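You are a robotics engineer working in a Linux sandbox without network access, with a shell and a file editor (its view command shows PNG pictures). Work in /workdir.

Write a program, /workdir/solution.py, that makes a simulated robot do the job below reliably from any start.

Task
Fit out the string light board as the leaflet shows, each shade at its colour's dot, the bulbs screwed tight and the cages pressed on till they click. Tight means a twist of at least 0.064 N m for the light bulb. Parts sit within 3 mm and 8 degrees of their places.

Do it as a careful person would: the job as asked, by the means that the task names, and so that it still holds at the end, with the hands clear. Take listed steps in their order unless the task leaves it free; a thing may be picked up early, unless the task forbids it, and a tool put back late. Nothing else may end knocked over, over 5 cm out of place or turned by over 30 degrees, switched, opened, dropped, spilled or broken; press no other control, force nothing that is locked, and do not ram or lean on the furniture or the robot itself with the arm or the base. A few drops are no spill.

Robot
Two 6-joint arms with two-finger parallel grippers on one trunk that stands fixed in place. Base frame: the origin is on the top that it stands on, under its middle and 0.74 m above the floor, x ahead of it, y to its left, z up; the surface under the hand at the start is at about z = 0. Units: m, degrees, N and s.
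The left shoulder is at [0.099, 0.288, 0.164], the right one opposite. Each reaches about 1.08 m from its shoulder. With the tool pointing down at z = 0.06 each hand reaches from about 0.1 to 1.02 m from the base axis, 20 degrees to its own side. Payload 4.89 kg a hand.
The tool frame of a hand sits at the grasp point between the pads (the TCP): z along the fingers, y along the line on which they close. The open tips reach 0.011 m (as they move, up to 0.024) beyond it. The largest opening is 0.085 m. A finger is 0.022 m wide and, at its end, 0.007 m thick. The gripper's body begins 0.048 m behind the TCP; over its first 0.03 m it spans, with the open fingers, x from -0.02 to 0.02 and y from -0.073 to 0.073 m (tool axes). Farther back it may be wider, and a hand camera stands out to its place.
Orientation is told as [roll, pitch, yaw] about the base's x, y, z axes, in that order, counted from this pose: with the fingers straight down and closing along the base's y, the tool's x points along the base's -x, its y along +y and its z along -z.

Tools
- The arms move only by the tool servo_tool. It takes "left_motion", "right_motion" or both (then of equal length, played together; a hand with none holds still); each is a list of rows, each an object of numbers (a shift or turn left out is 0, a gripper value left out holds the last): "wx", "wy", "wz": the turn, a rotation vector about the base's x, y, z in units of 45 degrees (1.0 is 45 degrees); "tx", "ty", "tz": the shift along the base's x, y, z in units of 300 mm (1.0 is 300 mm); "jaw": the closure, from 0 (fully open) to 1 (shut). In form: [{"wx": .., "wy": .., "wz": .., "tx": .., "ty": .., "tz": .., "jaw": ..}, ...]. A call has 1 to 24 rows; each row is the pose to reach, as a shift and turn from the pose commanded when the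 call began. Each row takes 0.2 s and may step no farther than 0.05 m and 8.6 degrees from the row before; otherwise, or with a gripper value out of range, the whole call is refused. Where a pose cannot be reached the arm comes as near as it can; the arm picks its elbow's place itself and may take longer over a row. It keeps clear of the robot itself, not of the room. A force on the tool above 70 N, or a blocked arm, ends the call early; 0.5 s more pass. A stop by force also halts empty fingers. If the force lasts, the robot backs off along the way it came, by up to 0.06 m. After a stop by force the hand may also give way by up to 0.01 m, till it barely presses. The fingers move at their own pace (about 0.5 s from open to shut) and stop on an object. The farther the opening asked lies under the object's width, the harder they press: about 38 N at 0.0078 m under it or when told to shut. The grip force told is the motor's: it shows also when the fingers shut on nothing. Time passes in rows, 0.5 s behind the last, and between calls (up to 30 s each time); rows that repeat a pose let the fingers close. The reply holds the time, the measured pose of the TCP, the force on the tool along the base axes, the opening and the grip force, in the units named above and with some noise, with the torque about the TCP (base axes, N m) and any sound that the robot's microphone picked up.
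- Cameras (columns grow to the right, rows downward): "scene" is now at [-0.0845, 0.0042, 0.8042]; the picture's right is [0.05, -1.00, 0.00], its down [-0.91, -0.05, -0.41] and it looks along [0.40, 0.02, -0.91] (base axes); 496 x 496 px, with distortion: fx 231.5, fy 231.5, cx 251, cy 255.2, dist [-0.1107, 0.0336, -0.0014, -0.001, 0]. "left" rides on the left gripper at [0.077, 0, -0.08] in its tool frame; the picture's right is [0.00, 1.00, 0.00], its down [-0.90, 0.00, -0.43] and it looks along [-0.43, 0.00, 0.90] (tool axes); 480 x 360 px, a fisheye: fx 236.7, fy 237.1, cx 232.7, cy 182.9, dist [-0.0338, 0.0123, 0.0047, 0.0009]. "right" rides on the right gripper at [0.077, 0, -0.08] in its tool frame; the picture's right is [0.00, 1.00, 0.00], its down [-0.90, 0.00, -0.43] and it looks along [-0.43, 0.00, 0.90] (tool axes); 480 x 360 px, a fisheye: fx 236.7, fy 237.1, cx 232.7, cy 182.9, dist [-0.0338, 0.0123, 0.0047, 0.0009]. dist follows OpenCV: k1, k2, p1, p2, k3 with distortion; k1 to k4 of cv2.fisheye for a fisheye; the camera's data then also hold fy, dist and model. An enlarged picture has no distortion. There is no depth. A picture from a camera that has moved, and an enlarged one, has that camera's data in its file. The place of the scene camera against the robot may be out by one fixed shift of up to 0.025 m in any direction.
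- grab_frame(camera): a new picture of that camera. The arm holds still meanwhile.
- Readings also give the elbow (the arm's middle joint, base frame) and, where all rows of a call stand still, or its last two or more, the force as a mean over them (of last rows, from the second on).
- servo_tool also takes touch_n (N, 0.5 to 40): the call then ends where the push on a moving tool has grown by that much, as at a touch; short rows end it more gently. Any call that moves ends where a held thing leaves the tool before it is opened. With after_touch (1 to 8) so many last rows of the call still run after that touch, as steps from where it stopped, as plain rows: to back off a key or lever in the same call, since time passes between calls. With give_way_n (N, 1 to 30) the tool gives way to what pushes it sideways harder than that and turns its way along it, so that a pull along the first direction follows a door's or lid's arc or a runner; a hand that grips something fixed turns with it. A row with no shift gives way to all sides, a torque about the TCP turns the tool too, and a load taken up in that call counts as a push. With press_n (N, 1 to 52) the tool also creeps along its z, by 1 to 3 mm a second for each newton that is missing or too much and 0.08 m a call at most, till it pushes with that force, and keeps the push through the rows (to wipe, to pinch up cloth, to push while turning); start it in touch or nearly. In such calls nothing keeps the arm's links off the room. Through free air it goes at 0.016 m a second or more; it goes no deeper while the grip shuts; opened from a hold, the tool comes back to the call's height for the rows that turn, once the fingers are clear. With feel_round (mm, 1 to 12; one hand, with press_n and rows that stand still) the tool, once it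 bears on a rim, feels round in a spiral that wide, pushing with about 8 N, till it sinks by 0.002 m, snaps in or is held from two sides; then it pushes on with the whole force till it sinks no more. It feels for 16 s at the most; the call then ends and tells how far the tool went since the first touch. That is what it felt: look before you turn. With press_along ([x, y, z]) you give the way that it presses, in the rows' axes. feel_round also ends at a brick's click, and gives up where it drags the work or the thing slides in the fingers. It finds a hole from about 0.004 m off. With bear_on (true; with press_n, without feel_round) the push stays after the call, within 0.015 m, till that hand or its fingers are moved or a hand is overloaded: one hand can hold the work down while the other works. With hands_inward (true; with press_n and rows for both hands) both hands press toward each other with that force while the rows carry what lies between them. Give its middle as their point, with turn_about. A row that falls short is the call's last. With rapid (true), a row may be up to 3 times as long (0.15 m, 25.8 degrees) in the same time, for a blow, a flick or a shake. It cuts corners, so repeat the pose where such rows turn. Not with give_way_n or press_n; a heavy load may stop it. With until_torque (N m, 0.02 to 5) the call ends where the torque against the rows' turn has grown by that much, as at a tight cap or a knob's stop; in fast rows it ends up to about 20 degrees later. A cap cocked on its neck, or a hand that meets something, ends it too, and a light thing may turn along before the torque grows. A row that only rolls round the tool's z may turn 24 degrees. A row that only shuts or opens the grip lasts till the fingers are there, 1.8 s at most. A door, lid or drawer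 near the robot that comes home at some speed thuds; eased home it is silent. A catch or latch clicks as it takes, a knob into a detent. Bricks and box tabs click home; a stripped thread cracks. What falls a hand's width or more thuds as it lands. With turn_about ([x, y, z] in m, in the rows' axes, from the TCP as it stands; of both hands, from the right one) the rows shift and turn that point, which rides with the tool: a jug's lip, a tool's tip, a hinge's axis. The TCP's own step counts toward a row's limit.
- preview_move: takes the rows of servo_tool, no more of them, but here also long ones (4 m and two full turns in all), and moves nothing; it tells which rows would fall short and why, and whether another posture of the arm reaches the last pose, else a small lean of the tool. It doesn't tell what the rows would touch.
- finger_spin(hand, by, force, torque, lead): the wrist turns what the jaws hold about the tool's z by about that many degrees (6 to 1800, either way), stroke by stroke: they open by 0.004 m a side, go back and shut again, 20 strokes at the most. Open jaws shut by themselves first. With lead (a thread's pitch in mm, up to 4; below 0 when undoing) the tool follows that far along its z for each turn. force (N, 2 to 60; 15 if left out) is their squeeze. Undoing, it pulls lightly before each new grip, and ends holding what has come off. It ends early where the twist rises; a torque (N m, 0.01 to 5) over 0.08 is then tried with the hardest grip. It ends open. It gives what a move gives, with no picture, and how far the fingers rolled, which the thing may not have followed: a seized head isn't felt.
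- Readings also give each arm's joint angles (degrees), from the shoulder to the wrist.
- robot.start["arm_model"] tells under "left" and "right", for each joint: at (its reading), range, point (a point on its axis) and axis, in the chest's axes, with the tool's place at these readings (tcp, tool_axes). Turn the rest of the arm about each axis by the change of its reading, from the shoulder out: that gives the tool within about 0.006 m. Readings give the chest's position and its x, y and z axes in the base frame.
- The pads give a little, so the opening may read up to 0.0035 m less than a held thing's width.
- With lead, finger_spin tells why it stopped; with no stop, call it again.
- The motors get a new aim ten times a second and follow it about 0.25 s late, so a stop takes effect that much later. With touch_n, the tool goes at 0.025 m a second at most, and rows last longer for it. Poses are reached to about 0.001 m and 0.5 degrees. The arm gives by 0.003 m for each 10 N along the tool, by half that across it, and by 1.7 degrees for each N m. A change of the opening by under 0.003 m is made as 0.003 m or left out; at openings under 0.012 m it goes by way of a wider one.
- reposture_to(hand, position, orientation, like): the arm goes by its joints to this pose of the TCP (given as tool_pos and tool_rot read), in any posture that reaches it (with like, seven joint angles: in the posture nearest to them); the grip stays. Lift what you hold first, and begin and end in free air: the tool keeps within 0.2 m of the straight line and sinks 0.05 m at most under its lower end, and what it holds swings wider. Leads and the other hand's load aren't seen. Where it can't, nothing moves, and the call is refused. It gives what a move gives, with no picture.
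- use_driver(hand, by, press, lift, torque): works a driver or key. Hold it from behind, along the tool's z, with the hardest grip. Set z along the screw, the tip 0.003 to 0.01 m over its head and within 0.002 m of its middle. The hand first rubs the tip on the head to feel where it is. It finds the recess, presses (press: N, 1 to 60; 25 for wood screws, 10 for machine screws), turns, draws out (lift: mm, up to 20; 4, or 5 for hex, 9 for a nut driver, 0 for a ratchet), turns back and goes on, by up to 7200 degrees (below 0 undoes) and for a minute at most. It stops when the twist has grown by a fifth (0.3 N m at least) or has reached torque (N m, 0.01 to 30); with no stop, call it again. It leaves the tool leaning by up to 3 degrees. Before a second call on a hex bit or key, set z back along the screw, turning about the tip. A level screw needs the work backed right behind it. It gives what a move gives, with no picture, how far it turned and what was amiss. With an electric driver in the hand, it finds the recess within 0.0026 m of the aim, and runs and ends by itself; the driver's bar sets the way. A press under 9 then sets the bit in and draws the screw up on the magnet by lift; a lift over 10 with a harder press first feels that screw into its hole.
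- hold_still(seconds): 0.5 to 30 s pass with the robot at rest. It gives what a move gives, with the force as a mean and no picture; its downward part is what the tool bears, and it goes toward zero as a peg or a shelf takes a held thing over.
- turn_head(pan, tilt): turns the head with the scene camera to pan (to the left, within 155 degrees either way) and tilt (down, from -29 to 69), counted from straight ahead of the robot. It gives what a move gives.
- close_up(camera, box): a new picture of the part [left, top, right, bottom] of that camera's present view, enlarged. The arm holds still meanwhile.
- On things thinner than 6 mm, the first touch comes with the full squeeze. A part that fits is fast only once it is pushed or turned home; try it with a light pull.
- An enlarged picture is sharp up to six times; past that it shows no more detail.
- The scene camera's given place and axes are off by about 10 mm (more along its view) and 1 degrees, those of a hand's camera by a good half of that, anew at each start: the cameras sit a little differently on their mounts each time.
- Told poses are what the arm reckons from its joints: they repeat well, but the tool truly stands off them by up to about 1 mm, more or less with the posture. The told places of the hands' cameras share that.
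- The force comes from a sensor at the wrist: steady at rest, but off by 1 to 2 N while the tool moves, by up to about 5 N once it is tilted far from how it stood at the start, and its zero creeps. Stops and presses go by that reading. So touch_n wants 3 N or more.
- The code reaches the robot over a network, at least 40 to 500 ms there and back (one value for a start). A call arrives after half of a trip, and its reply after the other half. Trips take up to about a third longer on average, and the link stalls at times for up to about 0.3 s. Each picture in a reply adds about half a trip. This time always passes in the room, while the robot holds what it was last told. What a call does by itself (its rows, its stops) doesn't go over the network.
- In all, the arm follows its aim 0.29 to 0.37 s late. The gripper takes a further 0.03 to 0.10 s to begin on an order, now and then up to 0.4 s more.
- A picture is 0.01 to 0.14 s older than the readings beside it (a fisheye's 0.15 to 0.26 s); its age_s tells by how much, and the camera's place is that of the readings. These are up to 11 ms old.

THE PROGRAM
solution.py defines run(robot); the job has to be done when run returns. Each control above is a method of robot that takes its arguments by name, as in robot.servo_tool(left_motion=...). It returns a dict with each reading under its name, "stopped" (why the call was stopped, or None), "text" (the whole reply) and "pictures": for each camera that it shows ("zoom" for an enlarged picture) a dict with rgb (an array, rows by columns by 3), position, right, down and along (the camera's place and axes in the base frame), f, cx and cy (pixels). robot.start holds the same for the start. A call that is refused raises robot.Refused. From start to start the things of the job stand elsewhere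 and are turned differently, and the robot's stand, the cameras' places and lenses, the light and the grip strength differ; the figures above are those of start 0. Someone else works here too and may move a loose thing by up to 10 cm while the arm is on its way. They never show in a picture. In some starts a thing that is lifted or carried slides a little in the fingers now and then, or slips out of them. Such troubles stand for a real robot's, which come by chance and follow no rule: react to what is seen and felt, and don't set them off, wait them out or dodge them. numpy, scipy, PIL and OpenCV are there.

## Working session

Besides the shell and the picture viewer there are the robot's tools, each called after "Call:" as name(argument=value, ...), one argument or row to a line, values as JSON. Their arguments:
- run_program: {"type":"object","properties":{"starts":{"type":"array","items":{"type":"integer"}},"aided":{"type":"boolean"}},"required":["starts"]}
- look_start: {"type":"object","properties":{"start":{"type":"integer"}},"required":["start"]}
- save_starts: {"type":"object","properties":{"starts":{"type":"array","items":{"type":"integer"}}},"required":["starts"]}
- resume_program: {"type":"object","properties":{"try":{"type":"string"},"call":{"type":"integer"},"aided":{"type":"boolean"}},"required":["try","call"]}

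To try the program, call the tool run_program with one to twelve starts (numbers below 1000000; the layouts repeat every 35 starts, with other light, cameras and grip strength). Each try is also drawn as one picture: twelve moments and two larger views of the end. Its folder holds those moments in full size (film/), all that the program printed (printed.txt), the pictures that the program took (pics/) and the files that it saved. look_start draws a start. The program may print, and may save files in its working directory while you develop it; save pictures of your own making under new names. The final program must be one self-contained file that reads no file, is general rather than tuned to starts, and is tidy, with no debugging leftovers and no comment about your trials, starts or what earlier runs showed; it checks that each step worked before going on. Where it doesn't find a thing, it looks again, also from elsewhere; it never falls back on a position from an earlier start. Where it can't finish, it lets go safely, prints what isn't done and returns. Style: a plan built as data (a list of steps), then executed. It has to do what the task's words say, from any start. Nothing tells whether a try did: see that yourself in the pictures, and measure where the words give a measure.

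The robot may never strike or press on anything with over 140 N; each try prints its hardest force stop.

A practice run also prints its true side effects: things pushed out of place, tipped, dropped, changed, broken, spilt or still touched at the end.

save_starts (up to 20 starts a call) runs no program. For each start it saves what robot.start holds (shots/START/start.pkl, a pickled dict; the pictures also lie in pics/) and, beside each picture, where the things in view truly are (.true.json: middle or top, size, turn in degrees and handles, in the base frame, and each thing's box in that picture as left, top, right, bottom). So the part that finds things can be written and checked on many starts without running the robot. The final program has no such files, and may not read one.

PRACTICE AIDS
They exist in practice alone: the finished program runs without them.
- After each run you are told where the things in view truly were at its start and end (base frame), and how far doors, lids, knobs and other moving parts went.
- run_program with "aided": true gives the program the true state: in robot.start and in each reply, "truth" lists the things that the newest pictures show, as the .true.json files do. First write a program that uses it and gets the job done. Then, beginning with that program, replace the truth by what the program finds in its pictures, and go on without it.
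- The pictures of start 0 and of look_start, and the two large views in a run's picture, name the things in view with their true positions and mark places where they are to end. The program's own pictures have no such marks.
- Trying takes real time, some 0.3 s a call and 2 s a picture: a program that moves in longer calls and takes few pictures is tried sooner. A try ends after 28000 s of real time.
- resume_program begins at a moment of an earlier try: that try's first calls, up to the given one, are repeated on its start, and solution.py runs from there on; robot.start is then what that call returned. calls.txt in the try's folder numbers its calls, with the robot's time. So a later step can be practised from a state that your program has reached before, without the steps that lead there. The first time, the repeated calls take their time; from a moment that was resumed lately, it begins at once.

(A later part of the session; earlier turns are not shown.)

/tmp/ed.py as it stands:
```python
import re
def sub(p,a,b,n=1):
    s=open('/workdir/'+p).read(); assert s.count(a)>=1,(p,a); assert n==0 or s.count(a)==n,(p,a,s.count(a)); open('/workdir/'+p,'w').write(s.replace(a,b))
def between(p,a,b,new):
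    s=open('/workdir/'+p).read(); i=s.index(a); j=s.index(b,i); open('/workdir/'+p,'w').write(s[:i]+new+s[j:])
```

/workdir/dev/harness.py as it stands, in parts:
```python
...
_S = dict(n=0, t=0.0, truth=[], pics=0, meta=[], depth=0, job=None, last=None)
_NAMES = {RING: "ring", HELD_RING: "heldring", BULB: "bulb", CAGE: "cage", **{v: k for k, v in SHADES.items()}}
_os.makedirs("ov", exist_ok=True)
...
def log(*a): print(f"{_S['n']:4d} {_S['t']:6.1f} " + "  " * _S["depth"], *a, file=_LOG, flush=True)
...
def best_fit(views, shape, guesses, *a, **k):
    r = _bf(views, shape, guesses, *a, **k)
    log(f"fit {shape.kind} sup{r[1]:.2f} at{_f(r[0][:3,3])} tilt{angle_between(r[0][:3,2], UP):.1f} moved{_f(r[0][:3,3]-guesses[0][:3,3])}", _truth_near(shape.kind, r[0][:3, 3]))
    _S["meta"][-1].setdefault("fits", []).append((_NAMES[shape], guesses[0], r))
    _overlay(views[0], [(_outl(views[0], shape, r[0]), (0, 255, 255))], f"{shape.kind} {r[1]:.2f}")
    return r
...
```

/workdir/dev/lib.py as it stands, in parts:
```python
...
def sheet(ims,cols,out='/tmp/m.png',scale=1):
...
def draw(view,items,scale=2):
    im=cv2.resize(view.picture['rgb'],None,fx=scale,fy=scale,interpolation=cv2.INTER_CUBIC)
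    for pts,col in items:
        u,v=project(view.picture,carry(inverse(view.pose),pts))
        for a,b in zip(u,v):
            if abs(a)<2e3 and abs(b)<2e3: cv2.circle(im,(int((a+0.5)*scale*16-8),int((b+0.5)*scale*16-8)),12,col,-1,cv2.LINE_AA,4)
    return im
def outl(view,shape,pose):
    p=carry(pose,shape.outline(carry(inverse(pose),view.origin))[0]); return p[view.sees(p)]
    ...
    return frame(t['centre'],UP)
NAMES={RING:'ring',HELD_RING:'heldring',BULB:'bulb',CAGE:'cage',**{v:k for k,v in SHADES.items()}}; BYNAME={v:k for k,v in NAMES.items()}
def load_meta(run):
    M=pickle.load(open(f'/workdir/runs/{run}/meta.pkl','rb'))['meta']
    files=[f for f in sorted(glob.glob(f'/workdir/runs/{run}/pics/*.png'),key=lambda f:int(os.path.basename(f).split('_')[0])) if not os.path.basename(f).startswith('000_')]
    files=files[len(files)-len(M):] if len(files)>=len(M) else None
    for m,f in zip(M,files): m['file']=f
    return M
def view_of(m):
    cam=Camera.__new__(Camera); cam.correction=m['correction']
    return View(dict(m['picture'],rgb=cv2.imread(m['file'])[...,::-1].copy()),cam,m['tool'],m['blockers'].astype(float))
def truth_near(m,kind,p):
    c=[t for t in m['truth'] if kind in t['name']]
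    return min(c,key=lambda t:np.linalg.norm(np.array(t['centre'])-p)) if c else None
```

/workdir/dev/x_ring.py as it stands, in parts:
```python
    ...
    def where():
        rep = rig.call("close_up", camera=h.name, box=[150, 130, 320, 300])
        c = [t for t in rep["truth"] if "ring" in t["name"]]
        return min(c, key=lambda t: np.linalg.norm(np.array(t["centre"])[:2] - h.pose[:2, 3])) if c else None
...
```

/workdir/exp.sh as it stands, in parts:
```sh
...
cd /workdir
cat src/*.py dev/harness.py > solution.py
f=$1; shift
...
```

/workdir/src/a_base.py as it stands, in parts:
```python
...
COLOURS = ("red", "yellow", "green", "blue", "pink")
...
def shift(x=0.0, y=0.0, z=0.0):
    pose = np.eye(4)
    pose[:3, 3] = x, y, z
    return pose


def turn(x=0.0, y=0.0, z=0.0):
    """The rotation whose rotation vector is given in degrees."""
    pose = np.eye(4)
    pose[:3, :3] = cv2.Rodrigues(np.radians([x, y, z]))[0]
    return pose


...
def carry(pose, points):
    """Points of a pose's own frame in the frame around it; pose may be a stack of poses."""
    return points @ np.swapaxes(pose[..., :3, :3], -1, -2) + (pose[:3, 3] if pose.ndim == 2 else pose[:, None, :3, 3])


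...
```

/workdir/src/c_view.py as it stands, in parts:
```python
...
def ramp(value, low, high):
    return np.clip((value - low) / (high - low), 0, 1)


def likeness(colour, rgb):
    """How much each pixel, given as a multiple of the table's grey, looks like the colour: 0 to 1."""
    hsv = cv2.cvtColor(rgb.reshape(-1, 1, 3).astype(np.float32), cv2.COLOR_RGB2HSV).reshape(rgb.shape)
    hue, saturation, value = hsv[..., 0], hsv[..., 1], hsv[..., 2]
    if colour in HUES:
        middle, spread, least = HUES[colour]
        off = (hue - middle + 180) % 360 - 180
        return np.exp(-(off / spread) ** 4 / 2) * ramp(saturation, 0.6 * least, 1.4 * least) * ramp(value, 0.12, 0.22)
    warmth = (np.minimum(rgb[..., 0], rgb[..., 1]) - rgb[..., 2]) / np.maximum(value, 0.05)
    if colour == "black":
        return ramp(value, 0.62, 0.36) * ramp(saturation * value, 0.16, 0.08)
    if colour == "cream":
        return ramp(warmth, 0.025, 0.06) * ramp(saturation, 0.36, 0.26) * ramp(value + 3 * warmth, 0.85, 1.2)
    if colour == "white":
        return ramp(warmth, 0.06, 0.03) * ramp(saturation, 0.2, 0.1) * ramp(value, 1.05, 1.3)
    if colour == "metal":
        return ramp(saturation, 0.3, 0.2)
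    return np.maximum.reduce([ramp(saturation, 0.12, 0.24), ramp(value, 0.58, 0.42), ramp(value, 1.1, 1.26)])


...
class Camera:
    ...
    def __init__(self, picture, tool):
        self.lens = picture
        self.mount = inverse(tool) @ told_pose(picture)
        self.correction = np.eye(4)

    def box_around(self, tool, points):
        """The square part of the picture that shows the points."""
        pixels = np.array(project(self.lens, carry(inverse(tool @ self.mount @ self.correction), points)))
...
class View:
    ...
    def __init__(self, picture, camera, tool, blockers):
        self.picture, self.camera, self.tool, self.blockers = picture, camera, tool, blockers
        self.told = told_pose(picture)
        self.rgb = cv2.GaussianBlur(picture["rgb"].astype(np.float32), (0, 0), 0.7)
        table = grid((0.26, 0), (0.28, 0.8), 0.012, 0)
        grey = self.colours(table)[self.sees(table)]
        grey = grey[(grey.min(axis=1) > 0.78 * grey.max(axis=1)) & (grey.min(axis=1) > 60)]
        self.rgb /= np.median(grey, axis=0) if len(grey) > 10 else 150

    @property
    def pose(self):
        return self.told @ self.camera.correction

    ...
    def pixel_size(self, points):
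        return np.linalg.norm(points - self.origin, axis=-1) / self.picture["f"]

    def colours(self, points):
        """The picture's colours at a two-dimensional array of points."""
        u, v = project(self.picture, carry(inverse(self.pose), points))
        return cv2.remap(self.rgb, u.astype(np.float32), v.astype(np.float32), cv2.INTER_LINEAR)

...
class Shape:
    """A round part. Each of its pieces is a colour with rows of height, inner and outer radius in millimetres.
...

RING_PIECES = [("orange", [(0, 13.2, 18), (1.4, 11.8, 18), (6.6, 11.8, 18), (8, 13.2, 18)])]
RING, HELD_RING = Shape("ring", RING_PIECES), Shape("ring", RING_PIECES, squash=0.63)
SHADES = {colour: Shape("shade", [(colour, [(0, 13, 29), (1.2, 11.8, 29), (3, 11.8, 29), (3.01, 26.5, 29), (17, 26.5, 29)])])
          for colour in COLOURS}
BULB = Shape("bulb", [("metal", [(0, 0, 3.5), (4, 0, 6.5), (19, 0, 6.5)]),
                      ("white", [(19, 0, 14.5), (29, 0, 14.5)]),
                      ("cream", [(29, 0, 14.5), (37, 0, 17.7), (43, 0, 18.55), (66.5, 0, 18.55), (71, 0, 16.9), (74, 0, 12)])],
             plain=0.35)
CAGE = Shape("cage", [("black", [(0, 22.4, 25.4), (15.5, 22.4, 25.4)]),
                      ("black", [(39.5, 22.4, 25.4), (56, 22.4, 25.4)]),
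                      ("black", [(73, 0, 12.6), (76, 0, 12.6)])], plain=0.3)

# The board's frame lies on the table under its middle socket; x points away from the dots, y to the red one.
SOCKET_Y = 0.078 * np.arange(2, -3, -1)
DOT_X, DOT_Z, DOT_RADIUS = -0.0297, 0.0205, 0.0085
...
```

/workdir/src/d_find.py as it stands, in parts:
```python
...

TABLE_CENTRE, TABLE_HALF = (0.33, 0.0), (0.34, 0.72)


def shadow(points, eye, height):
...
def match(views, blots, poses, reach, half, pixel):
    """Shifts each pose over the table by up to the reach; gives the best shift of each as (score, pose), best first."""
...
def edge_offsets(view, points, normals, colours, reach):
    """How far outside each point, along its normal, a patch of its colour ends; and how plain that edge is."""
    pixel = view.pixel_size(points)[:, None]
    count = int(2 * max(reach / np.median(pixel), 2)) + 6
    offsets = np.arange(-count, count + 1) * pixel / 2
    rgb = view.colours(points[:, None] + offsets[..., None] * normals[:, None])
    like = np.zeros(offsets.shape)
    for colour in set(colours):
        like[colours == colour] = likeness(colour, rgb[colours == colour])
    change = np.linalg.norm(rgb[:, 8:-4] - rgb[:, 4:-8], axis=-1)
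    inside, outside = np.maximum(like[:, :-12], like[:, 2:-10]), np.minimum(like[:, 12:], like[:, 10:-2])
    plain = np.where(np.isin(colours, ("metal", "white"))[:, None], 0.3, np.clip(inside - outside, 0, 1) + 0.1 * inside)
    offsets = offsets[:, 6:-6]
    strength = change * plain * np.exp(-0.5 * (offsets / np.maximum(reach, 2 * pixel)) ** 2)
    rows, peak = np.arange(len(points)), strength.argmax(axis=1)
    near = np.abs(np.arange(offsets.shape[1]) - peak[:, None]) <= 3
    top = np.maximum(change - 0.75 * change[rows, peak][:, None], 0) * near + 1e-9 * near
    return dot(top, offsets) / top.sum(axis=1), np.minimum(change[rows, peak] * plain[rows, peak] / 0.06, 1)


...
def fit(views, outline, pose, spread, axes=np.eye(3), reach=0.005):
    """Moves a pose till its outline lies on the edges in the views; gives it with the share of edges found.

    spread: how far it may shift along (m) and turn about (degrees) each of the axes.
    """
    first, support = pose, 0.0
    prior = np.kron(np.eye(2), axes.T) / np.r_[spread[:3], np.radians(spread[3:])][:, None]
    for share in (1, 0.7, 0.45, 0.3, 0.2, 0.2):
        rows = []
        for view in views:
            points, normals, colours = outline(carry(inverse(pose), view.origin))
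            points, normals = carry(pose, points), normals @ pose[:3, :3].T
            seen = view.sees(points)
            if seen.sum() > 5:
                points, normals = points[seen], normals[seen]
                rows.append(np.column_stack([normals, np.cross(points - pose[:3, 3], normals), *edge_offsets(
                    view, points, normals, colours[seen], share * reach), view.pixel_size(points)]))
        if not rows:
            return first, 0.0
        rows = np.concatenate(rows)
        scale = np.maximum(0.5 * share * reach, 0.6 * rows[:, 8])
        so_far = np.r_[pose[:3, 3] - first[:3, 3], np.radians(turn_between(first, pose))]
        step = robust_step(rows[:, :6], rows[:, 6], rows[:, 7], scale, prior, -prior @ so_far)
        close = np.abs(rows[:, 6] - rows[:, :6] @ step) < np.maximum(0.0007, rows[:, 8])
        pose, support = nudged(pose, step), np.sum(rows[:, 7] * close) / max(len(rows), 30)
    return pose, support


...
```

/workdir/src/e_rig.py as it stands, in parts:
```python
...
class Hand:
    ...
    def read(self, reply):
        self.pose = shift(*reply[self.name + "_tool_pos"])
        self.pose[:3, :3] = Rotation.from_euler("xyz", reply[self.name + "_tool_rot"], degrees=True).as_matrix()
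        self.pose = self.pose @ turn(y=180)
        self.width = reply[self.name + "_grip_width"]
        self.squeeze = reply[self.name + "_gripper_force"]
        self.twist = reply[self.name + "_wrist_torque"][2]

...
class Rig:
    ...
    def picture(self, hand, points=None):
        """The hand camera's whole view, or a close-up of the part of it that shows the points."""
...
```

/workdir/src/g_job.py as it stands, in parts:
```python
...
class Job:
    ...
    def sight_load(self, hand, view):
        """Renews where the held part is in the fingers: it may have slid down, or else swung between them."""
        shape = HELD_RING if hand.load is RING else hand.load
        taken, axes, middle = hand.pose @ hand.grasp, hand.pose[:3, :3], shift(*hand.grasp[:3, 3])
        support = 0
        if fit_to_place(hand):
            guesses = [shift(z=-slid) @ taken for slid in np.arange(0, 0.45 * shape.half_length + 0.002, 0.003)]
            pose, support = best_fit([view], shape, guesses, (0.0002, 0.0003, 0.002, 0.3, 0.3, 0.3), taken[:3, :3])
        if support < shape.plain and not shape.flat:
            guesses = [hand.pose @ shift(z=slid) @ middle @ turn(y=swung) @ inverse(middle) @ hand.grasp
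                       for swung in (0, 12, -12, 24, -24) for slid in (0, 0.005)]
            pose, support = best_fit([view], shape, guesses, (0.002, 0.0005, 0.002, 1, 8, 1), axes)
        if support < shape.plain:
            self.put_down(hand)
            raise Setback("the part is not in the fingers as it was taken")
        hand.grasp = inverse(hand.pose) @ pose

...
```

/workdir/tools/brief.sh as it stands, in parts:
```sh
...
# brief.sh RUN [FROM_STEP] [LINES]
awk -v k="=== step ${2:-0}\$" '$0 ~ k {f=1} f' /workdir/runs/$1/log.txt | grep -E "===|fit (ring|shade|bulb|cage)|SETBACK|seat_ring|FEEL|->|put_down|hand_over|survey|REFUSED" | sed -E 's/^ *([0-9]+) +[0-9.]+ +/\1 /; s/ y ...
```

View /tmp/m.png

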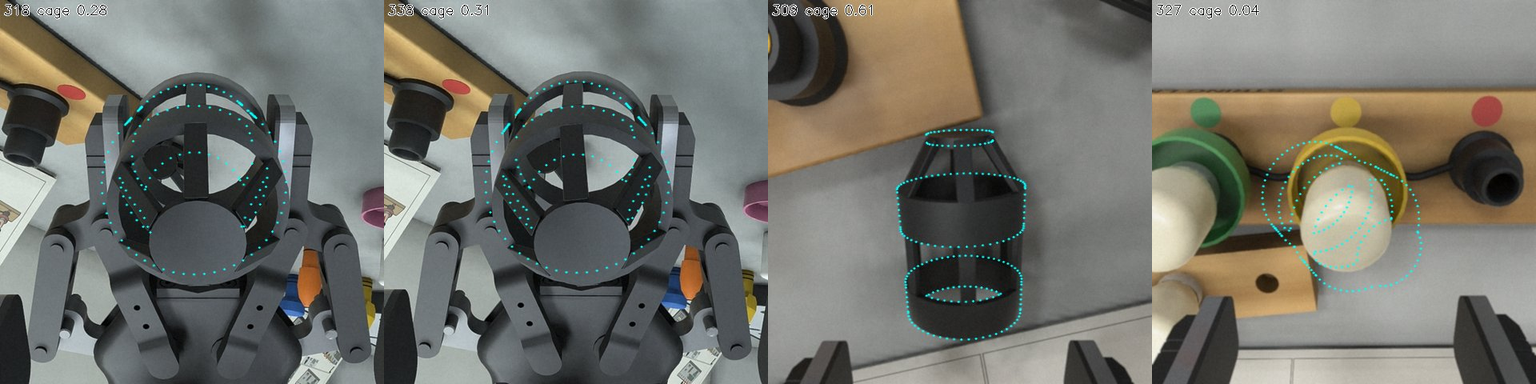

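```bash
cd /workdir && for s in 2 5 6; do echo "=== start $s"; awk '/=== step 12/{f=1} /=== step 22/{f=0} f' runs/022_start$s/log.txt | grep -E "===|fit (bulb)|SETBACK|FEEL|->|put_down|hand_over|survey|REFUSED|pick|grasp" | sed -E 's/^ *([0-9]+) +[0-9.]+ +/\1 /; s/ yaw[-0-9.]+//; s/moved/mv/' | cut -c1-125 | head -34; done
```

```text
=== start 2
138 === step 12
138 pick right part(469,-30,44) tilt0 gap22.8 open55 cost0.0 cpu0.2
140 fit bulb sup0.99 at(469.0,-30.1,44.4) tilt0.3 mv(0.0,-0.1,0.4) err(1.0,-1.1,0.4) tilt0
140 pick right part(469,-30,44) tilt0 gap22.2 open55 cost0.0 cpu0.0
147 fit bulb sup0.60 at(371.7,20.9,117.4) tilt0.2 mv(0.0,-0.0,1.4) err(0.7,-0.1,1.4) tilt1
147 grasp (-0.3,-0.0,23.1) (-0.002,0.000,-1.000)
154 fit bulb sup1.00 at(374.5,21.4,88.2) tilt0.1 mv(-0.3,-0.0,-0.9) err(1.5,-0.6,0.2) tilt0
154 -> True
154 === step 13
213 fit bulb sup0.99 at(375.8,20.3,80.5) tilt0.1 mv(-0.4,-0.1,0.5) err(1.8,-0.7,0.5) tilt0
213 -> True
213 === step 14
213 pick right part(471,-88,44) tilt0 gap19.6 open55 cost0.0 cpu0.2
215 fit bulb sup1.00 at(470.9,-88.5,44.5) tilt0.2 mv(0.3,-0.5,0.2) err(1.9,-1.5,0.5) tilt0
215 pick right part(471,-89,44) tilt0 gap22.2 open55 cost0.0 cpu0.0
222 fit bulb sup0.18 at(374.4,-57.4,97.7) tilt0.2 mv(-0.0,0.0,-18.1) err(1.4,0.6,-18.3) tilt0
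222 fit bulb sup0.33 at(374.3,-57.6,115.5) tilt26.1 mv(-0.1,-0.1,-0.3) err(1.3,0.4,-0.5) tilt0
222 put_down 
226 SETBACK the part is not in the fingers as it was taken
229 fit bulb sup0.22 at(375.7,-57.7,105.4) tilt23.2 mv(0.3,-0.1,16.4) err(1.7,-78.7,25.4) tilt0
229 -> False
229 pick right part(190,100,38) tilt0 gap72.1 open55 cost0.0 cpu0.2
231 fit bulb sup1.00 at(189.4,98.7,37.3) tilt0.4 mv(-0.4,-1.2,-0.7) err(1.4,-1.3,0.3) tilt0
231 pick right part(189,99,37) tilt0 gap70.8 open55 cost0.0 cpu0.0
238 fit bulb sup0.15 at(375.4,-57.7,97.7) tilt0.2 mv(-0.0,0.0,-18.2) err(1.4,0.3,-18.3) tilt1
238 fit bulb sup0.40 at(375.8,-57.8,116.0) tilt24.2 mv(0.4,-0.1,0.2) err(1.8,0.2,-0.0) tilt1
238 grasp (-0.0,-0.1,24.0) (-0.413,0.001,-0.911)
238 hand_over 
238 SETBACK no way to pass the part to the other hand
239 put_down 
245 fit bulb sup0.22 at(375.4,-57.8,104.9) tilt23.2 mv(0.3,-0.1,15.8) err(1.4,-78.8,24.9) tilt0
245 -> False
245 pick right part(199,100,37) tilt0 gap76.5 open55 cost0.0 cpu0.1
247 fit bulb sup0.09 at(179.1,100.5,18.5) tilt89.8 mv(-19.8,0.9,-18.9) err(46.1,-0.5,-18.5) tilt180
=== start 5
152 === step 12
152 pick right part(476,-134,44) tilt0 gap20.2 open55 cost0.0 cpu0.2
154 fit bulb sup1.00 at(476.3,-132.5,43.8) tilt0.1 mv(0.3,1.5,-0.2) err(-3.7,-115.5,-0.2) tilt0
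154 pick right part(476,-133,44) tilt0 gap22.7 open55 cost0.0 cpu0.0
161 fit bulb sup0.37 at(380.1,-6.4,109.9) tilt0.2 mv(0.0,0.1,-5.5) err(-99.9,10.6,65.9) tilt0
161 grasp (0.3,0.1,29.5) (0.002,-0.000,-1.000)
163 fit bulb sup0.36 at(379.1,-6.5,109.5) tilt0.2 mv(0.0,0.0,-5.9) err(-100.9,10.5,65.5) tilt0
163 grasp (0.3,0.0,35.5) (0.002,0.000,-1.000)
165 fit bulb sup0.30 at(380.2,-6.5,112.5) tilt0.3 mv(-0.0,0.0,-3.4) err(-99.8,10.5,68.5) tilt0
165 fit bulb sup0.48 at(380.7,-6.4,116.0) tilt23.3 mv(0.6,0.2,0.1) err(-99.3,10.6,72.0) tilt0
165 grasp (-0.3,0.2,35.4) (-0.394,0.000,-0.919)
165 hand_over 
165 SETBACK no way to pass the part to the other hand
166 hand_over 
166 SETBACK no way to pass the part to the other hand
167 put_down 
173 fit bulb sup0.47 at(379.6,-7.0,85.2) tilt30.3 mv(-0.4,0.1,-3.8) err(-100.4,10.0,41.2) tilt0
173 -> False
173 pick right part(380,-7,85) tilt30 gap14.6 open55 cost0.0 cpu0.1
175 fit bulb sup0.30 at(376.5,-6.7,84.2) tilt28.2 mv(-3.1,0.3,-1.0) err(-103.5,10.3,40.2) tilt0
175 fit bulb sup0.30 at(376.5,-6.7,84.2) tilt28.2 mv(-3.1,0.3,-1.0) err(-103.5,10.3,40.2) tilt0
175 SETBACK the bulb is not where it was seen
178 fit bulb sup0.48 at(379.4,-6.9,85.1) tilt30.0 mv(-0.4,0.0,-3.9) err(-100.6,10.1,41.1) tilt0
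178 -> False
178 survey 
203 pick left part(379,-7,85) tilt30 gap14.4 open55 cost0.0 cpu0.1
205 fit bulb sup0.26 at(376.9,-7.2,83.9) tilt31.3 mv(-2.5,-0.3,-1.2) err(-103.1,9.8,39.9) tilt0
205 fit bulb sup0.32 at(401.7,-5.7,57.6) tilt6.4 mv(22.4,1.2,-27.5) err(-78.3,11.3,13.6) tilt0
205 SETBACK the bulb is not where it was seen
208 fit bulb sup0.24 at(381.8,-6.3,106.6) tilt26.4 mv(0.2,0.1,17.6) err(-98.2,10.7,62.6) tilt0
208 -> False
208 survey 
260 pick left part(481,99,44) tilt0 gap22.6 open55 cost0.0 cpu0.2
262 fit bulb sup0.98 at(481.5,99.5,44.0) tilt0.1 mv(0.5,0.5,0.0) err(-0.5,0.5,0.0) tilt0
=== start 6
225 === step 12
225 pick right part(482,-38,44) tilt0 gap21.4 open55 cost0.0 cpu0.3
227 fit bulb sup0.98 at(482.6,-37.8,43.7) tilt0.2 mv(0.6,0.2,-0.3) err(0.6,-56.8,-0.3) tilt0
227 pick right part(483,-38,44) tilt0 gap22.3 open55 cost0.0 cpu0.0
234 fit bulb sup0.28 at(371.0,123.2,116.6) tilt0.4 mv(0.0,0.0,0.5) err(-56.0,47.2,88.6) tilt47
234 fit bulb sup0.49 at(371.1,123.4,116.1) tilt23.2 mv(0.0,0.2,0.0) err(-55.9,47.4,88.1) tilt47
234 grasp (0.1,0.2,24.3) (-0.385,0.001,-0.923)
234 hand_over 
234 SETBACK no way to pass the part to the other hand
235 hand_over 
235 SETBACK no way to pass the part to the other hand
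236 put_down 
242 fit bulb sup0.39 at(370.6,122.9,86.0) tilt30.8 mv(-0.3,0.0,-3.0) err(-56.4,46.9,58.0) tilt47
242 -> False
242 pick right part(371,123,86) tilt31 gap15.4 open55 cost0.0 cpu0.1
244 fit bulb sup0.18 at(390.8,138.6,30.1) tilt45.6 mv(20.3,15.7,-55.9) err(-36.2,62.6,2.1) tilt47
244 fit bulb sup0.18 at(388.3,142.1,32.9) tilt90.4 mv(17.7,19.2,-53.2) err(-38.7,66.1,4.9) tilt47
244 SETBACK the bulb is not where it was seen
247 fit bulb sup0.19 at(370.7,123.3,88.1) tilt30.8 mv(-0.1,0.2,-1.0) err(-56.3,47.3,60.1) tilt47
247 -> False
247 survey 
299 pick right part(480,-97,44) tilt0 gap23.2 open55 cost0.0 cpu0.2
301 fit bulb sup1.00 at(482.2,-95.6,43.9) tilt0.1 mv(2.2,1.4,-0.1) err(0.2,-114.6,-0.1) tilt0
301 pick right part(482,-96,44) tilt0 gap24.0 open55 cost0.0 cpu0.0
308 fit bulb sup0.30 at(370.2,121.5,116.1) tilt0.2 mv(0.0,0.0,0.4) err(-57.8,45.5,88.1) tilt48
308 fit bulb sup0.44 at(371.5,121.4,116.0) tilt19.4 mv(1.3,-0.1,0.3) err(-56.5,45.4,88.0) tilt48
308 grasp (-1.4,-0.1,24.0) (0.339,-0.003,-0.941)
308 hand_over 
308 SETBACK no way to pass the part to the other hand
309 put_down 
315 fit bulb sup0.39 at(370.4,122.9,85.5) tilt30.3 mv(-0.4,-0.1,-3.5) err(-57.6,46.9,57.5) tilt48
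315 -> False
315 pick right part(370,123,85) tilt30 gap14.9 open55 cost0.0 cpu0.1
317 fit bulb sup0.20 at(390.8,139.2,30.0) tilt44.8 mv(20.4,16.3,-55.5) err(-37.2,63.2,2.0) tilt48
```

View /workdir/runs/022_start3/film/11_714s.png

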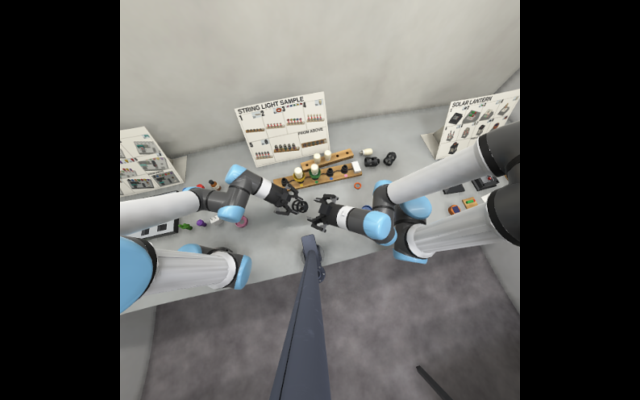

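```bash
cd /workdir && ls runs/022_start2/ov | tr '\n' ' ' | tail -c 400; python3 - <<'E'
exec(open('dev/lib.py').read())
ims=[]
for run,ns in (('022_start2',(147,222,229)),('022_start5',(161,173)),('022_start6',(234,242)),('022_start0',())):
    M=load_meta(run)
    for m in M:
        if m['n'] in ns or (not ns and m.get('fits') and m['fits'][0][0]=='bulb' and m['width']<0.04 and len(ims)<8):
            v=view_of(m); nm,g,r=m['fits'][0]
            ims.append(draw(v,[(outl(v,BULB,g),(255,0,0))],1))
sheet(ims,4,scale=0.8)
E
```

```text
g 0086_ring.jpg 0093_ring.jpg 0105_ring.jpg 0107_shade.jpg 0114_shade.jpg 0120_shade.jpg 0125_shade.jpg 0132_shade.jpg 0138_shade.jpg 0140_bulb.jpg 0147_bulb.jpg 0154_bulb.jpg 0213_bulb.jpg 0215_bulb.jpg 0222_bulb.jpg 0229_bulb.jpg 0231_bulb.jpg 0238_bulb.jpg 0245_bulb.jpg 0247_bulb.jpg 0250_bulb.jpg 0278_bulb.jpg 0285_bulb.jpg 0292_bulb.jpg 0337_bulb.jpg 0339_cage.jpg 0346_cage.jpg 0354_cage.jpg 
```

View /tmp/m.png

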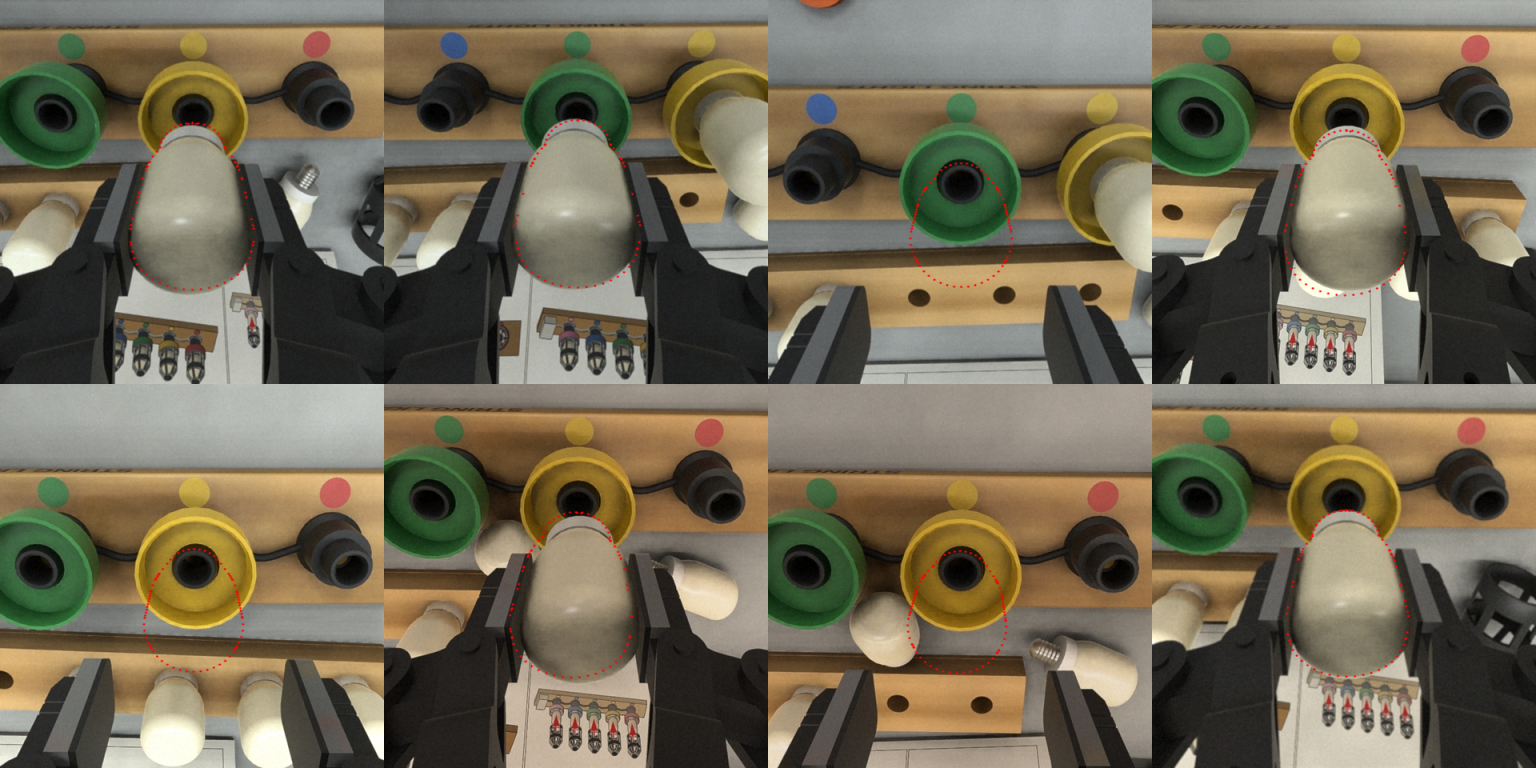

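```bash
cd /workdir && cat > dev/cases.py <<'E'
import re
def cases(runs, ctx):
    """(run, meta, log lines after) for pictures whose first fit happens under the context name"""
    out=[]
    for run in runs:
        L=open(f'/workdir/runs/{run}/log.txt').read().split('\n'); M={m['n']:m for m in load_meta(run)}
        stack={}; seen=set()
        for l in L:
            if len(l)<14: continue
            mm=re.match(r' *(\d+) +[\d.]+ ( *)(.*)',l)
            if not mm: continue
            n,d,t=int(mm[1]),len(mm[2])//2,mm[3]
            if t.startswith('fit ') and not t.startswith('fit board'):
                path=[stack.get(k,'') for k in range(d)]
                if path and path[-1].split()[0]==ctx and n not in seen and n in M:
                    seen.add(n); M[n]['run']=run; M[n]['path']=path; out.append(M[n])
            elif re.match(r'[a-z_]+ ',t+' ') : stack[d]=t
    return out
R22=[f'022_start{s}' for s in range(12)]
E
python3 - <<'E'
exec(open('dev/lib.py').read()); exec(open('dev/cases.py').read())
for ctx in ('sight_load','sits','sight_part'):
    C=cases(R22,ctx)
    for kind in ('ring','heldring','shade','bulb','cage'):
        c=[m for m in C if (BYNAME[m['fits'][0][0]].kind==kind and m['fits'][0][0]!='heldring') or m['fits'][0][0]==kind]
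        if c: print(ctx,kind,' '.join(f"{m['fits'][0][2][1]:.2f}"+('h' if 'hand_over ' in m['path'] else '') for m in c))
C=[m for m in cases(R22,'sight_load') if m['fits'][0][0]=='bulb']
for m in C[::2]:
    v=view_of(m); g=m['fits'][0][1]
    P=carry(g,np.array([[(0,0,z) for z in (-0.012,0,0.015,0.028,0.035)]]))
    c=v.colours(P)[0]; print(m['run'][4:],m['n'],' '.join(f"v{x.max():.2f}/w{(min(x[:2])-x[2])/x.max():.2f}/s{1-x.min()/x.max():.2f}" for x in c))
E
```

```text
sight_load heldring 0.72 0.78 0.85 0.84 0.92 0.93 0.91 0.67 0.97 0.75 0.76 0.66 0.98 0.97 0.78 0.69 0.84 0.97 0.87 0.68 0.98 0.96 0.93 0.91
sight_load shade 0.98 0.85 0.94 0.94 0.86 0.59 0.73 0.88 0.93 0.91 0.83 0.65 0.93 0.40 0.44 0.50 0.96 0.72 0.97 0.53 0.96 0.88 0.97 0.73
sight_load bulb 0.71 0.71 0.50 0.53 0.60 0.18 0.15 0.39 0.36 0.27 0.90h 0.42 0.74 0.90 0.86 0.37 0.36 0.30 0.44 0.49 0.28 0.30 0.60 0.52 0.43 0.41 0.75 0.76 0.45 0.58
sight_load cage 0.68 0.72h 0.74 0.68 0.56 0.28h 0.31h 0.62 0.44h 0.71 0.45 0.58 0.66 0.68h 0.67 0.62 0.61h 0.69 0.39h
sits ring 0.81 0.86 0.86 0.90 0.90 0.83 0.82 0.83 0.82 0.85 0.82 0.86 0.85 0.80 0.83 0.83 0.82 0.86 0.83 0.86 0.83 0.82 0.81 0.77 0.51 0.49 0.51 0.51 0.50 0.49 0.53 0.60 0.54 0.59 0.85 0.83 0.83 0.82
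sits shade 0.97 0.95 0.95 0.92 0.96 0.96 0.92 0.93 0.92 0.90 0.94 0.95 0.94 0.00 0.00 0.91 0.95 0.95 0.97 0.95 0.95 0.96 0.95 0.95
sits bulb 1.00 0.98 1.00 1.00 1.00 1.00 1.00 1.00 1.00 0.99 0.22 0.22 0.24 1.00 1.00 1.00 1.00 0.24 1.00 1.00 1.00 1.00 1.00 1.00 0.47 0.48 0.24 1.00 1.00 1.00 1.00 0.39 0.19 0.39 1.00 1.00 1.00 1.00 1.00 1.00 1.00 1.00 1.00 1.00 1.00 1.00 1.00 1.00 1.00 1.00
sits cage 0.59 0.60 0.59 0.64 0.04 0.56 0.60 0.57 0.63 0.61 0.63 0.59 0.62
sight_part ring 0.98 1.00 1.00 1.00 1.00 1.00 0.99 1.00 0.99 1.00 1.00 1.00 1.00 1.00 1.00 1.00 1.00 1.00 1.00 1.00 1.00 1.00 0.99 1.00 1.00 1.00
sight_part shade 0.97 0.99 0.95 0.94 0.93 1.00 1.00 0.95 0.94 0.98 0.94 1.00 0.94 0.00 0.93 1.00 0.94 0.92 0.95 0.97 0.94 0.99 0.93 0.94 0.96 0.97
sight_part bulb 1.00 1.00 0.98 0.99 0.99 1.00 1.00 0.09 0.97 0.98 1.00 0.40 0.97 0.97 0.97 1.00 0.30 0.26 0.98 1.00 0.98 0.18 1.00 0.20 0.97 0.99 0.98 0.99 0.99 1.00 0.96 0.95
sight_part cage 0.61 0.77 0.57 0.54 0.61 0.66 0.63 0.68 0.55 0.11 0.64 0.67 0.77 0.51 0.74 0.74 0.68
start0 164 v1.20/w0.06/s0.10 v1.24/w0.07/s0.11 v1.39/w0.06/s0.09 v0.89/w0.09/s0.13 v0.86/w0.08/s0.12
start1 185 v1.22/w0.09/s0.12 v1.22/w0.10/s0.13 v1.31/w0.07/s0.11 v0.89/w0.11/s0.14 v0.83/w0.10/s0.13
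start2 147 v1.19/w0.07/s0.11 v1.21/w0.07/s0.12 v1.33/w0.08/s0.11 v1.03/w0.10/s0.14 v0.92/w0.09/s0.14
start2 238 v1.07/w-0.01/s0.01 v1.06/w0.00/s0.01 v1.21/w-0.00/s0.01 v0.87/w0.03/s0.03 v0.79/w0.02/s0.05
start3 157 v1.24/w0.06/s0.08 v1.24/w0.06/s0.06 v1.35/w0.05/s0.06 v0.99/w0.07/s0.08 v0.88/w0.07/s0.08
start3 240 v0.95/w0.13/s0.16 v0.95/w0.13/s0.16 v1.32/w0.09/s0.11 v1.46/w0.08/s0.11 v1.47/w0.09/s0.12
start4 150 v1.29/w0.09/s0.12 v1.32/w0.09/s0.12 v1.45/w0.08/s0.11 v1.08/w0.10/s0.13 v0.99/w0.11/s0.14
start4 213 v1.22/w0.09/s0.13 v1.27/w0.09/s0.13 v1.33/w0.06/s0.09 v0.97/w0.11/s0.14 v0.94/w0.11/s0.14
start5 163 v1.22/w0.09/s0.13 v1.20/w0.08/s0.13 v1.30/w0.08/s0.11 v1.06/w0.08/s0.12 v0.92/w0.10/s0.16
start5 269 v1.18/w0.10/s0.13 v1.18/w0.09/s0.12 v1.37/w0.07/s0.10 v0.94/w0.11/s0.15 v0.87/w0.11/s0.16
start6 234 v1.12/w0.10/s0.15 v1.13/w0.10/s0.14 v1.21/w0.10/s0.13 v0.90/w0.12/s0.15 v0.78/w0.12/s0.16
start7 185 v1.23/w0.10/s0.15 v1.23/w0.10/s0.15 v1.38/w0.09/s0.14 v1.00/w0.12/s0.18 v0.94/w0.11/s0.17
start8 166 v1.28/w0.08/s0.11 v1.27/w0.07/s0.11 v1.45/w0.07/s0.10 v1.05/w0.10/s0.13 v0.94/w0.10/s0.14
start10 157 v1.19/w0.09/s0.12 v1.21/w0.09/s0.13 v1.34/w0.08/s0.11 v0.99/w0.12/s0.16 v0.95/w0.11/s0.16
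start11 165 v1.22/w0.07/s0.08 v1.22/w0.07/s0.07 v1.35/w0.06/s0.06 v1.02/w0.08/s0.09 v0.98/w0.08/s0.09
```

```bash
cd /workdir && python3 - <<'E'
exec(open('dev/lib.py').read()); exec(open('dev/cases.py').read())
for run in R22[:12:2]+[R22[5]]:
    M=load_meta(run)
    for h in ('left','right'):
        W=[];Z=[]
        for m in M:
            if m['hand']!=h: continue
            v=view_of(m); raw=cv2.GaussianBlur(v.picture['rgb'].astype(np.float32),(0,0),0.7); g=np.median((raw/np.maximum(v.rgb,1e-6)).reshape(-1,3),axis=0)
            (W if v.picture.get('model')=='fisheye' else Z).append(g)
        W=np.array(W);Z=np.array(Z); t=np.median(W,axis=0)
        f=lambda G:((np.minimum(G[:,0]/t[0],G[:,1]/t[1])-G[:,2]/t[2])/(G/t).mean(1))
        if len(Z): print(run[4:],h,t.round(),'whole warm %.2f..%.2f br %.2f..%.2f'%(f(W).min(),f(W).max(),(W/t).mean(1).min(),(W/t).mean(1).max()),'zoom warm',np.percentile(f(Z),[0,25,50,75,100]).round(2),'br',np.percentile((Z/t).mean(1),[0,25,50,75,100]).round(2))
E
```

```text
start0 left [148. 140. 132.] whole warm -0.01..0.01 br 0.95..1.18 zoom warm [-0.01 -0.    0.    0.    0.01] br [0.85 0.93 0.94 1.01 1.13]
start0 right [161. 160. 152.] whole warm -0.00..0.01 br 0.94..1.12 zoom warm [0.   0.01 0.01 0.04 0.07] br [0.76 0.93 0.97 1.02 1.1 ]
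start2 left [157. 160. 162.] whole warm -0.00..0.01 br 0.86..1.06 zoom warm [-0.    0.    0.    0.01  0.02] br [0.87 0.89 0.94 0.96 1.01]
start2 right [156. 162. 161.] whole warm -0.00..0.01 br 0.85..1.14 zoom warm [-0.01  0.01  0.02  0.04  0.12] br [0.69 0.86 0.89 0.92 1.04]
start4 left [153. 158. 156.] whole warm -0.01..0.00 br 0.93..1.11 zoom warm [-0.   -0.    0.    0.01  0.05] br [0.75 0.9  0.92 0.93 0.99]
start4 right [179. 180. 176.] whole warm -0.00..0.01 br 0.95..1.09 zoom warm [-0.01  0.    0.01  0.03  0.04] br [0.72 0.85 0.91 0.96 1.04]
start6 left [161. 158. 151.] whole warm -0.01..0.01 br 0.90..1.06 zoom warm [-0.02 -0.01 -0.    0.    0.01] br [0.85 0.88 0.93 0.96 1.01]
start6 right [160. 151. 140.] whole warm -0.01..0.00 br 0.89..1.11 zoom warm [-0.01 -0.01 -0.    0.    0.02] br [0.72 0.89 0.93 0.99 1.07]
start8 left [146. 154. 154.] whole warm -0.00..0.00 br 0.88..1.07 zoom warm [-0.01 -0.    0.    0.01  0.08] br [0.86 0.9  0.95 0.98 1.1 ]
start8 right [147. 151. 146.] whole warm -0.01..0.00 br 0.91..1.10 zoom warm [-0.01  0.    0.01  0.02  0.08] br [0.7  0.84 0.95 0.98 1.06]
start10 left [154. 159. 159.] whole warm -0.01..0.01 br 0.91..1.09 zoom warm [-0.02  0.01  0.02  0.03  0.05] br [0.76 0.89 0.94 0.97 1.03]
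start10 right [148. 153. 155.] whole warm -0.01..0.00 br 0.92..1.06 zoom warm [-0.02 -0.01 -0.01 -0.01 -0.  ] br [0.91 0.94 0.96 0.97 1.  ]
start5 left [179. 178. 174.] whole warm -0.00..0.01 br 0.89..1.07 zoom warm [-0.03  0.    0.01  0.03  0.07] br [0.79 0.9  0.95 1.03 1.11]
start5 right [175. 178. 173.] whole warm -0.01..0.00 br 0.88..1.11 zoom warm [-0.02  0.    0.01  0.05  0.07] br [0.73 0.86 0.87 0.91 0.94]
```

```bash
cd /workdir && cat > /tmp/e2.py <<'E'
exec(open('/tmp/ed.py').read())
C='src/c_view.py'; D='src/d_find.py'; G='src/g_job.py'; H='dev/harness.py'
sub(C,"""    if colour == "cream":
        return ramp(warmth, 0.025, 0.06) * ramp(saturation, 0.36, 0.26) * ramp(value + 3 * warmth, 0.85, 1.2)
""","""    if colour in ("cream", "shaded cream"):
        bright = ramp(value + 3 * warmth, 0.85, 1.2) if colour == "cream" else ramp(value, 0.25, 0.4)
        return ramp(warmth, 0.025, 0.06) * ramp(saturation, 0.36, 0.26) * bright
""")
sub(C,"""        self.correction = np.eye(4)

    def box""","""        self.correction = np.eye(4)
        self.greys = []    # the table's colour in each whole view so far

    def box""")
sub(C,"""        self.rgb /= np.median(grey, axis=0) if len(grey) > 10 else 150
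""","""        grey = np.median(grey, axis=0) if len(grey) > 10 else np.median(camera.greys or [(150, 150, 150)], axis=0)
        if picture.get("model") == "fisheye":
            camera.greys.append(grey)
        usual = np.median(camera.greys, axis=0)
        self.rgb /= usual * np.clip(grey.mean() / usual.mean(), 0.8, 1.2)
""")
between(C,'RING_PIECES = ','CAGE = Shape','''RING_PIECES = [("orange", [(0, 13.2, 18), (1.4, 11.8, 18), (6.6, 11.8, 18), (8, 13.2, 18)])]
SHADE_ROWS = [(0, 13, 29), (1.2, 11.8, 29), (3, 11.8, 29), (3.01, 26.5, 29), (17, 26.5, 29)]
BULB_FOOT = [("metal", [(0, 0, 3.5), (4, 0, 6.5), (19, 0, 6.5)]), ("white", [(19, 0, 14.5), (29, 0, 14.5)])]
GLOBE_ROWS = [(29, 0, 14.5), (37, 0, 17.7), (43, 0, 18.55), (66.5, 0, 18.55), (71, 0, 16.9), (74, 0, 12)]
RING = Shape("ring", RING_PIECES)
SHADES = {colour: Shape("shade", [(colour, SHADE_ROWS)]) for colour in COLOURS}
BULB = Shape("bulb", BULB_FOOT + [("cream", GLOBE_ROWS)], plain=0.35)
''')
sub(C,"""(76, 0, 12.6)])], plain=0.3)
""","""(76, 0, 12.6)])], plain=0.3)
LOOK_IN_FINGERS = {RING: Shape("ring", RING_PIECES, squash=0.63),
                   BULB: Shape("bulb", BULB_FOOT + [("shaded cream", GLOBE_ROWS)], plain=0.35)}
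""")
sub(G,"shape = HELD_RING if hand.load is RING else hand.load","shape = LOOK_IN_FINGERS.get(hand.load, hand.load)")
sub(D,"""plain = np.where(np.isin(colours, ("metal", "white"))[:, None]""","""plain = np.where(np.isin(colours, COLOURLESS)[:, None]""")
sub(D,"TABLE_CENTRE, TABLE_HALF = (0.33, 0.0), (0.34, 0.72)\n","TABLE_CENTRE, TABLE_HALF = (0.33, 0.0), (0.34, 0.72)\nCOLOURLESS = (\"metal\", \"white\")    # any edge passes for theirs, so they help to place a part but not to tell it\n")
sub(D,"""                rows.append(np.column_stack([normals, np.cross(points - pose[:3, 3], normals), *edge_offsets(
                    view, points, normals, colours[seen], share * reach), view.pixel_size(points)]))
""","""                rows.append(np.column_stack([
                    normals, np.cross(points - pose[:3, 3], normals),
                    *edge_offsets(view, points, normals, colours[seen], share * reach),
                    view.pixel_size(points), ~np.isin(colours[seen], COLOURLESS)]))
""")
sub(D,"np.sum(rows[:, 7] * close) / max(len(rows), 30)","np.sum(rows[:, 7] * rows[:, 9] * close) / max(rows[:, 9].sum(), 30)")
sub(H,'HELD_RING: "heldring"','LOOK_IN_FINGERS[RING]: "heldring", LOOK_IN_FINGERS[BULB]: "heldbulb"')
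sub('dev/lib.py',"HELD_RING:'heldring'","LOOK_IN_FINGERS[RING]:'heldring',LOOK_IN_FINGERS[BULB]:'heldbulb'")
sub('dev/lib.py',"""    for m,f in zip(M,files): m['file']=f
""","""    for m,f in zip(M,files): m['file']=f
    for h in ('left','right'):
        g=[]
        for m in [m for m in M if m['hand']==h and m['picture'].get('model')=='fisheye'][1:4]: m['greys']=g; view_of(m)
        for m in M:
            if m['hand']==h: m['greys']=g or [(155,155,155)]
""")
sub('dev/lib.py',"cam.correction=m['correction']","cam.correction=m['correction']; cam.greys=m['greys']")
E
python3 /tmp/e2.py && python3 - <<'E'
exec(open('dev/lib.py').read()); exec(open('dev/cases.py').read())
C=[m for m in cases(R22,'sight_load') if m['fits'][0][0]=='bulb' and 'hand_over ' not in m['path']]
HB=LOOK_IN_FINGERS[BULB]; ims=[]
for m in C:
    v=view_of(m); g=m['fits'][0][1]; t=truth_near(m,'bulb',g[:3,3]); t=np.array(t['centre']) if t and np.linalg.norm(np.array(t['centre'])-g[:3,3])<0.02 else None
    s=f"{m['run'][4:]:8s}{m['n']} true{'' if t is None else ((t-g[:3,3])*1e3).round(1)}"
    for sp in ((0.0002,0.0003,0.002,0.3,0.3,0.3),(0.0002,0.001,0.003,0.1,0.1,0.1)):
        p,su=best_fit([v],HB,[shift(z=-d)@g for d in (0,0.003,0.006,0.009)],sp); s+=f" | {su:.2f} {((p-g)[:3,3]*1e3).round(1)}"
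    print(s)
    if su<0.72 or abs((p-g)[2,3])>0.002: ims.append(draw(v,[(outl(v,BULB,g),(255,0,0)),(outl(v,BULB,p),(0,255,255))],1)[100:400,110:370])
sheet(ims[:12],6)
for m in cases(R22,'sits'):
    if m['fits'][0][0]=='bulb' and m['fits'][0][2][1]<0.9:
        v=view_of(m); seat=m['fits'][0][1]
        print(m['run'],m['n'],round(best_fit([v],BULB,[seat @ shift(z=high) @ turn(*tilt) for high in (0, 0.008, 0.016) for tilt in ((0, 0), (0, 30), (0, -30), (25, 0), (-25, 0))],(0.0015, 0.0015, 0.006, 8, 8, 8))[1],2),end='; ')
E
```

```text
start0  164 true | 0.63 [-0.  -0.   0.3] | 0.70 [-0.  -0.1  0.4]
start0  230 true | 0.75 [-0.  -0.  -0.3] | 0.79 [-0.  -0.  -0.3]
start1  185 true | 0.68 [-0.  -0.  -1.7] | 0.82 [-0.  -0.3 -2. ]
start1  242 true[-0.  -0.2  0. ] | 0.74 [ 0.  -0.   0.7] | 0.73 [ 0.  -0.3  0.7]
start2  147 true[-0.7  0.1 -0. ] | 0.63 [ 0.  -0.   1.3] | 0.62 [ 0.  -0.1  1.4]
start2  222 true[-1.4 -0.6  0.2] | 0.53 [-0.  -0.1  0.6] | 0.88 [-0.  -1.1  0.1]
start2  238 true[-1.4 -0.3  0.2] | 0.48 [-0.  -0.1  0.5] | 0.83 [ 0.  -1.2  0.3]
start2  285 true | 0.56 [-0.  -0.1  0.5] | 0.84 [-0.  -0.9  0. ]
start3  157 true | 0.59 [0.  0.1 0.6] | 0.74 [-0.   0.8  0.5]
start3  219 true[ 1.2 -0.2  0.5] | 0.71 [0.  0.1 1. ] | 0.72 [0.  0.3 1.2]
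start3  249 true[-0.5  0.9  0.5] | 0.75 [0.  0.  0.1] | 0.75 [0.  0.1 0.1]
start4  150 true | 0.76 [ 0.  -0.1 -0.2] | 0.71 [ 0.  -0.2 -0.2]
start4  211 true[-0.7 -0.4 -9.3] | 0.95 [-0.  -0.1 -9. ] | 0.88 [-0.  -0.3 -9.3]
start4  213 true[-1.   0.  -1.5] | 0.85 [-0.  -0.1 -1.3] | 0.79 [-0.  -0.3 -1.6]
start5  161 true | 0.56 [-0.  -0.  -0.7] | 0.56 [-0.  -0.  -1.4]
start5  163 true | 0.48 [-0.   0.  -2.8] | 0.50 [ 0.   0.3 -1.5]
start5  165 true | 0.30 [ 0.  -0.   0.6] | 0.43 [ 0.  -0.   1.8]
start5  269 true[-0.6  0.4  0.2] | 0.67 [-0.   0.1 -0.4] | 0.82 [-0.   0.9 -0.9]
start5  326 true[-0.1  0.3  0.6] | 0.70 [-0.   0.1 -0.1] | 0.75 [-0.   0.9 -0.4]
start6  234 true | 0.40 [0.  0.1 0.5] | 0.65 [0.  0.8 2.1]
start6  308 true | 0.62 [0.  0.1 1.2] | 0.66 [0.  0.3 2.2]
start7  185 true[-0.2  0.5  0.2] | 0.71 [-0.  -0.1 -0.6] | 0.64 [-0.  -0.4 -1.1]
start7  254 true | 0.69 [-0.  -0.1 -0.3] | 0.63 [-0.  -0.8 -0.5]
start8  166 true | 0.69 [-0.   0.   1.2] | 0.62 [-0.   0.3  1.2]
start8  243 true | 0.54 [-0.   0.1  0.4] | 0.63 [0.  0.9 0.3]
start10 157 true[-1.2 -0.1  0.2] | 0.79 [-0.  -0.  -0.9] | 0.78 [-0.  -0.  -0.9]
start10 218 true[-0.9 -0.6  0.3] | 0.80 [-0.  -0.  -0.9] | 0.76 [-0.  -0.1 -1.2]
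start11 165 true[-1.7  0.1 -0.7] | 0.45 [-0.  -0.1 -1.2] | 0.65 [-0.  -0.7 -1.7]
start11 233 true[-1.2  0.2 -0.1] | 0.63 [-0.  -0.1 -0.7] | 0.83 [-0.  -0.8 -1.1]
022_start2 229 0.08; 022_start2 245 0.1; 022_start2 250 0.11; 022_start3 227 0.09; 022_start5 173 0.24; 022_start5 178 0.45; 022_start5 208 0.21; 022_start6 242 0.41; 022_start6 247 0.43; 022_start6 315 0.19; 
```

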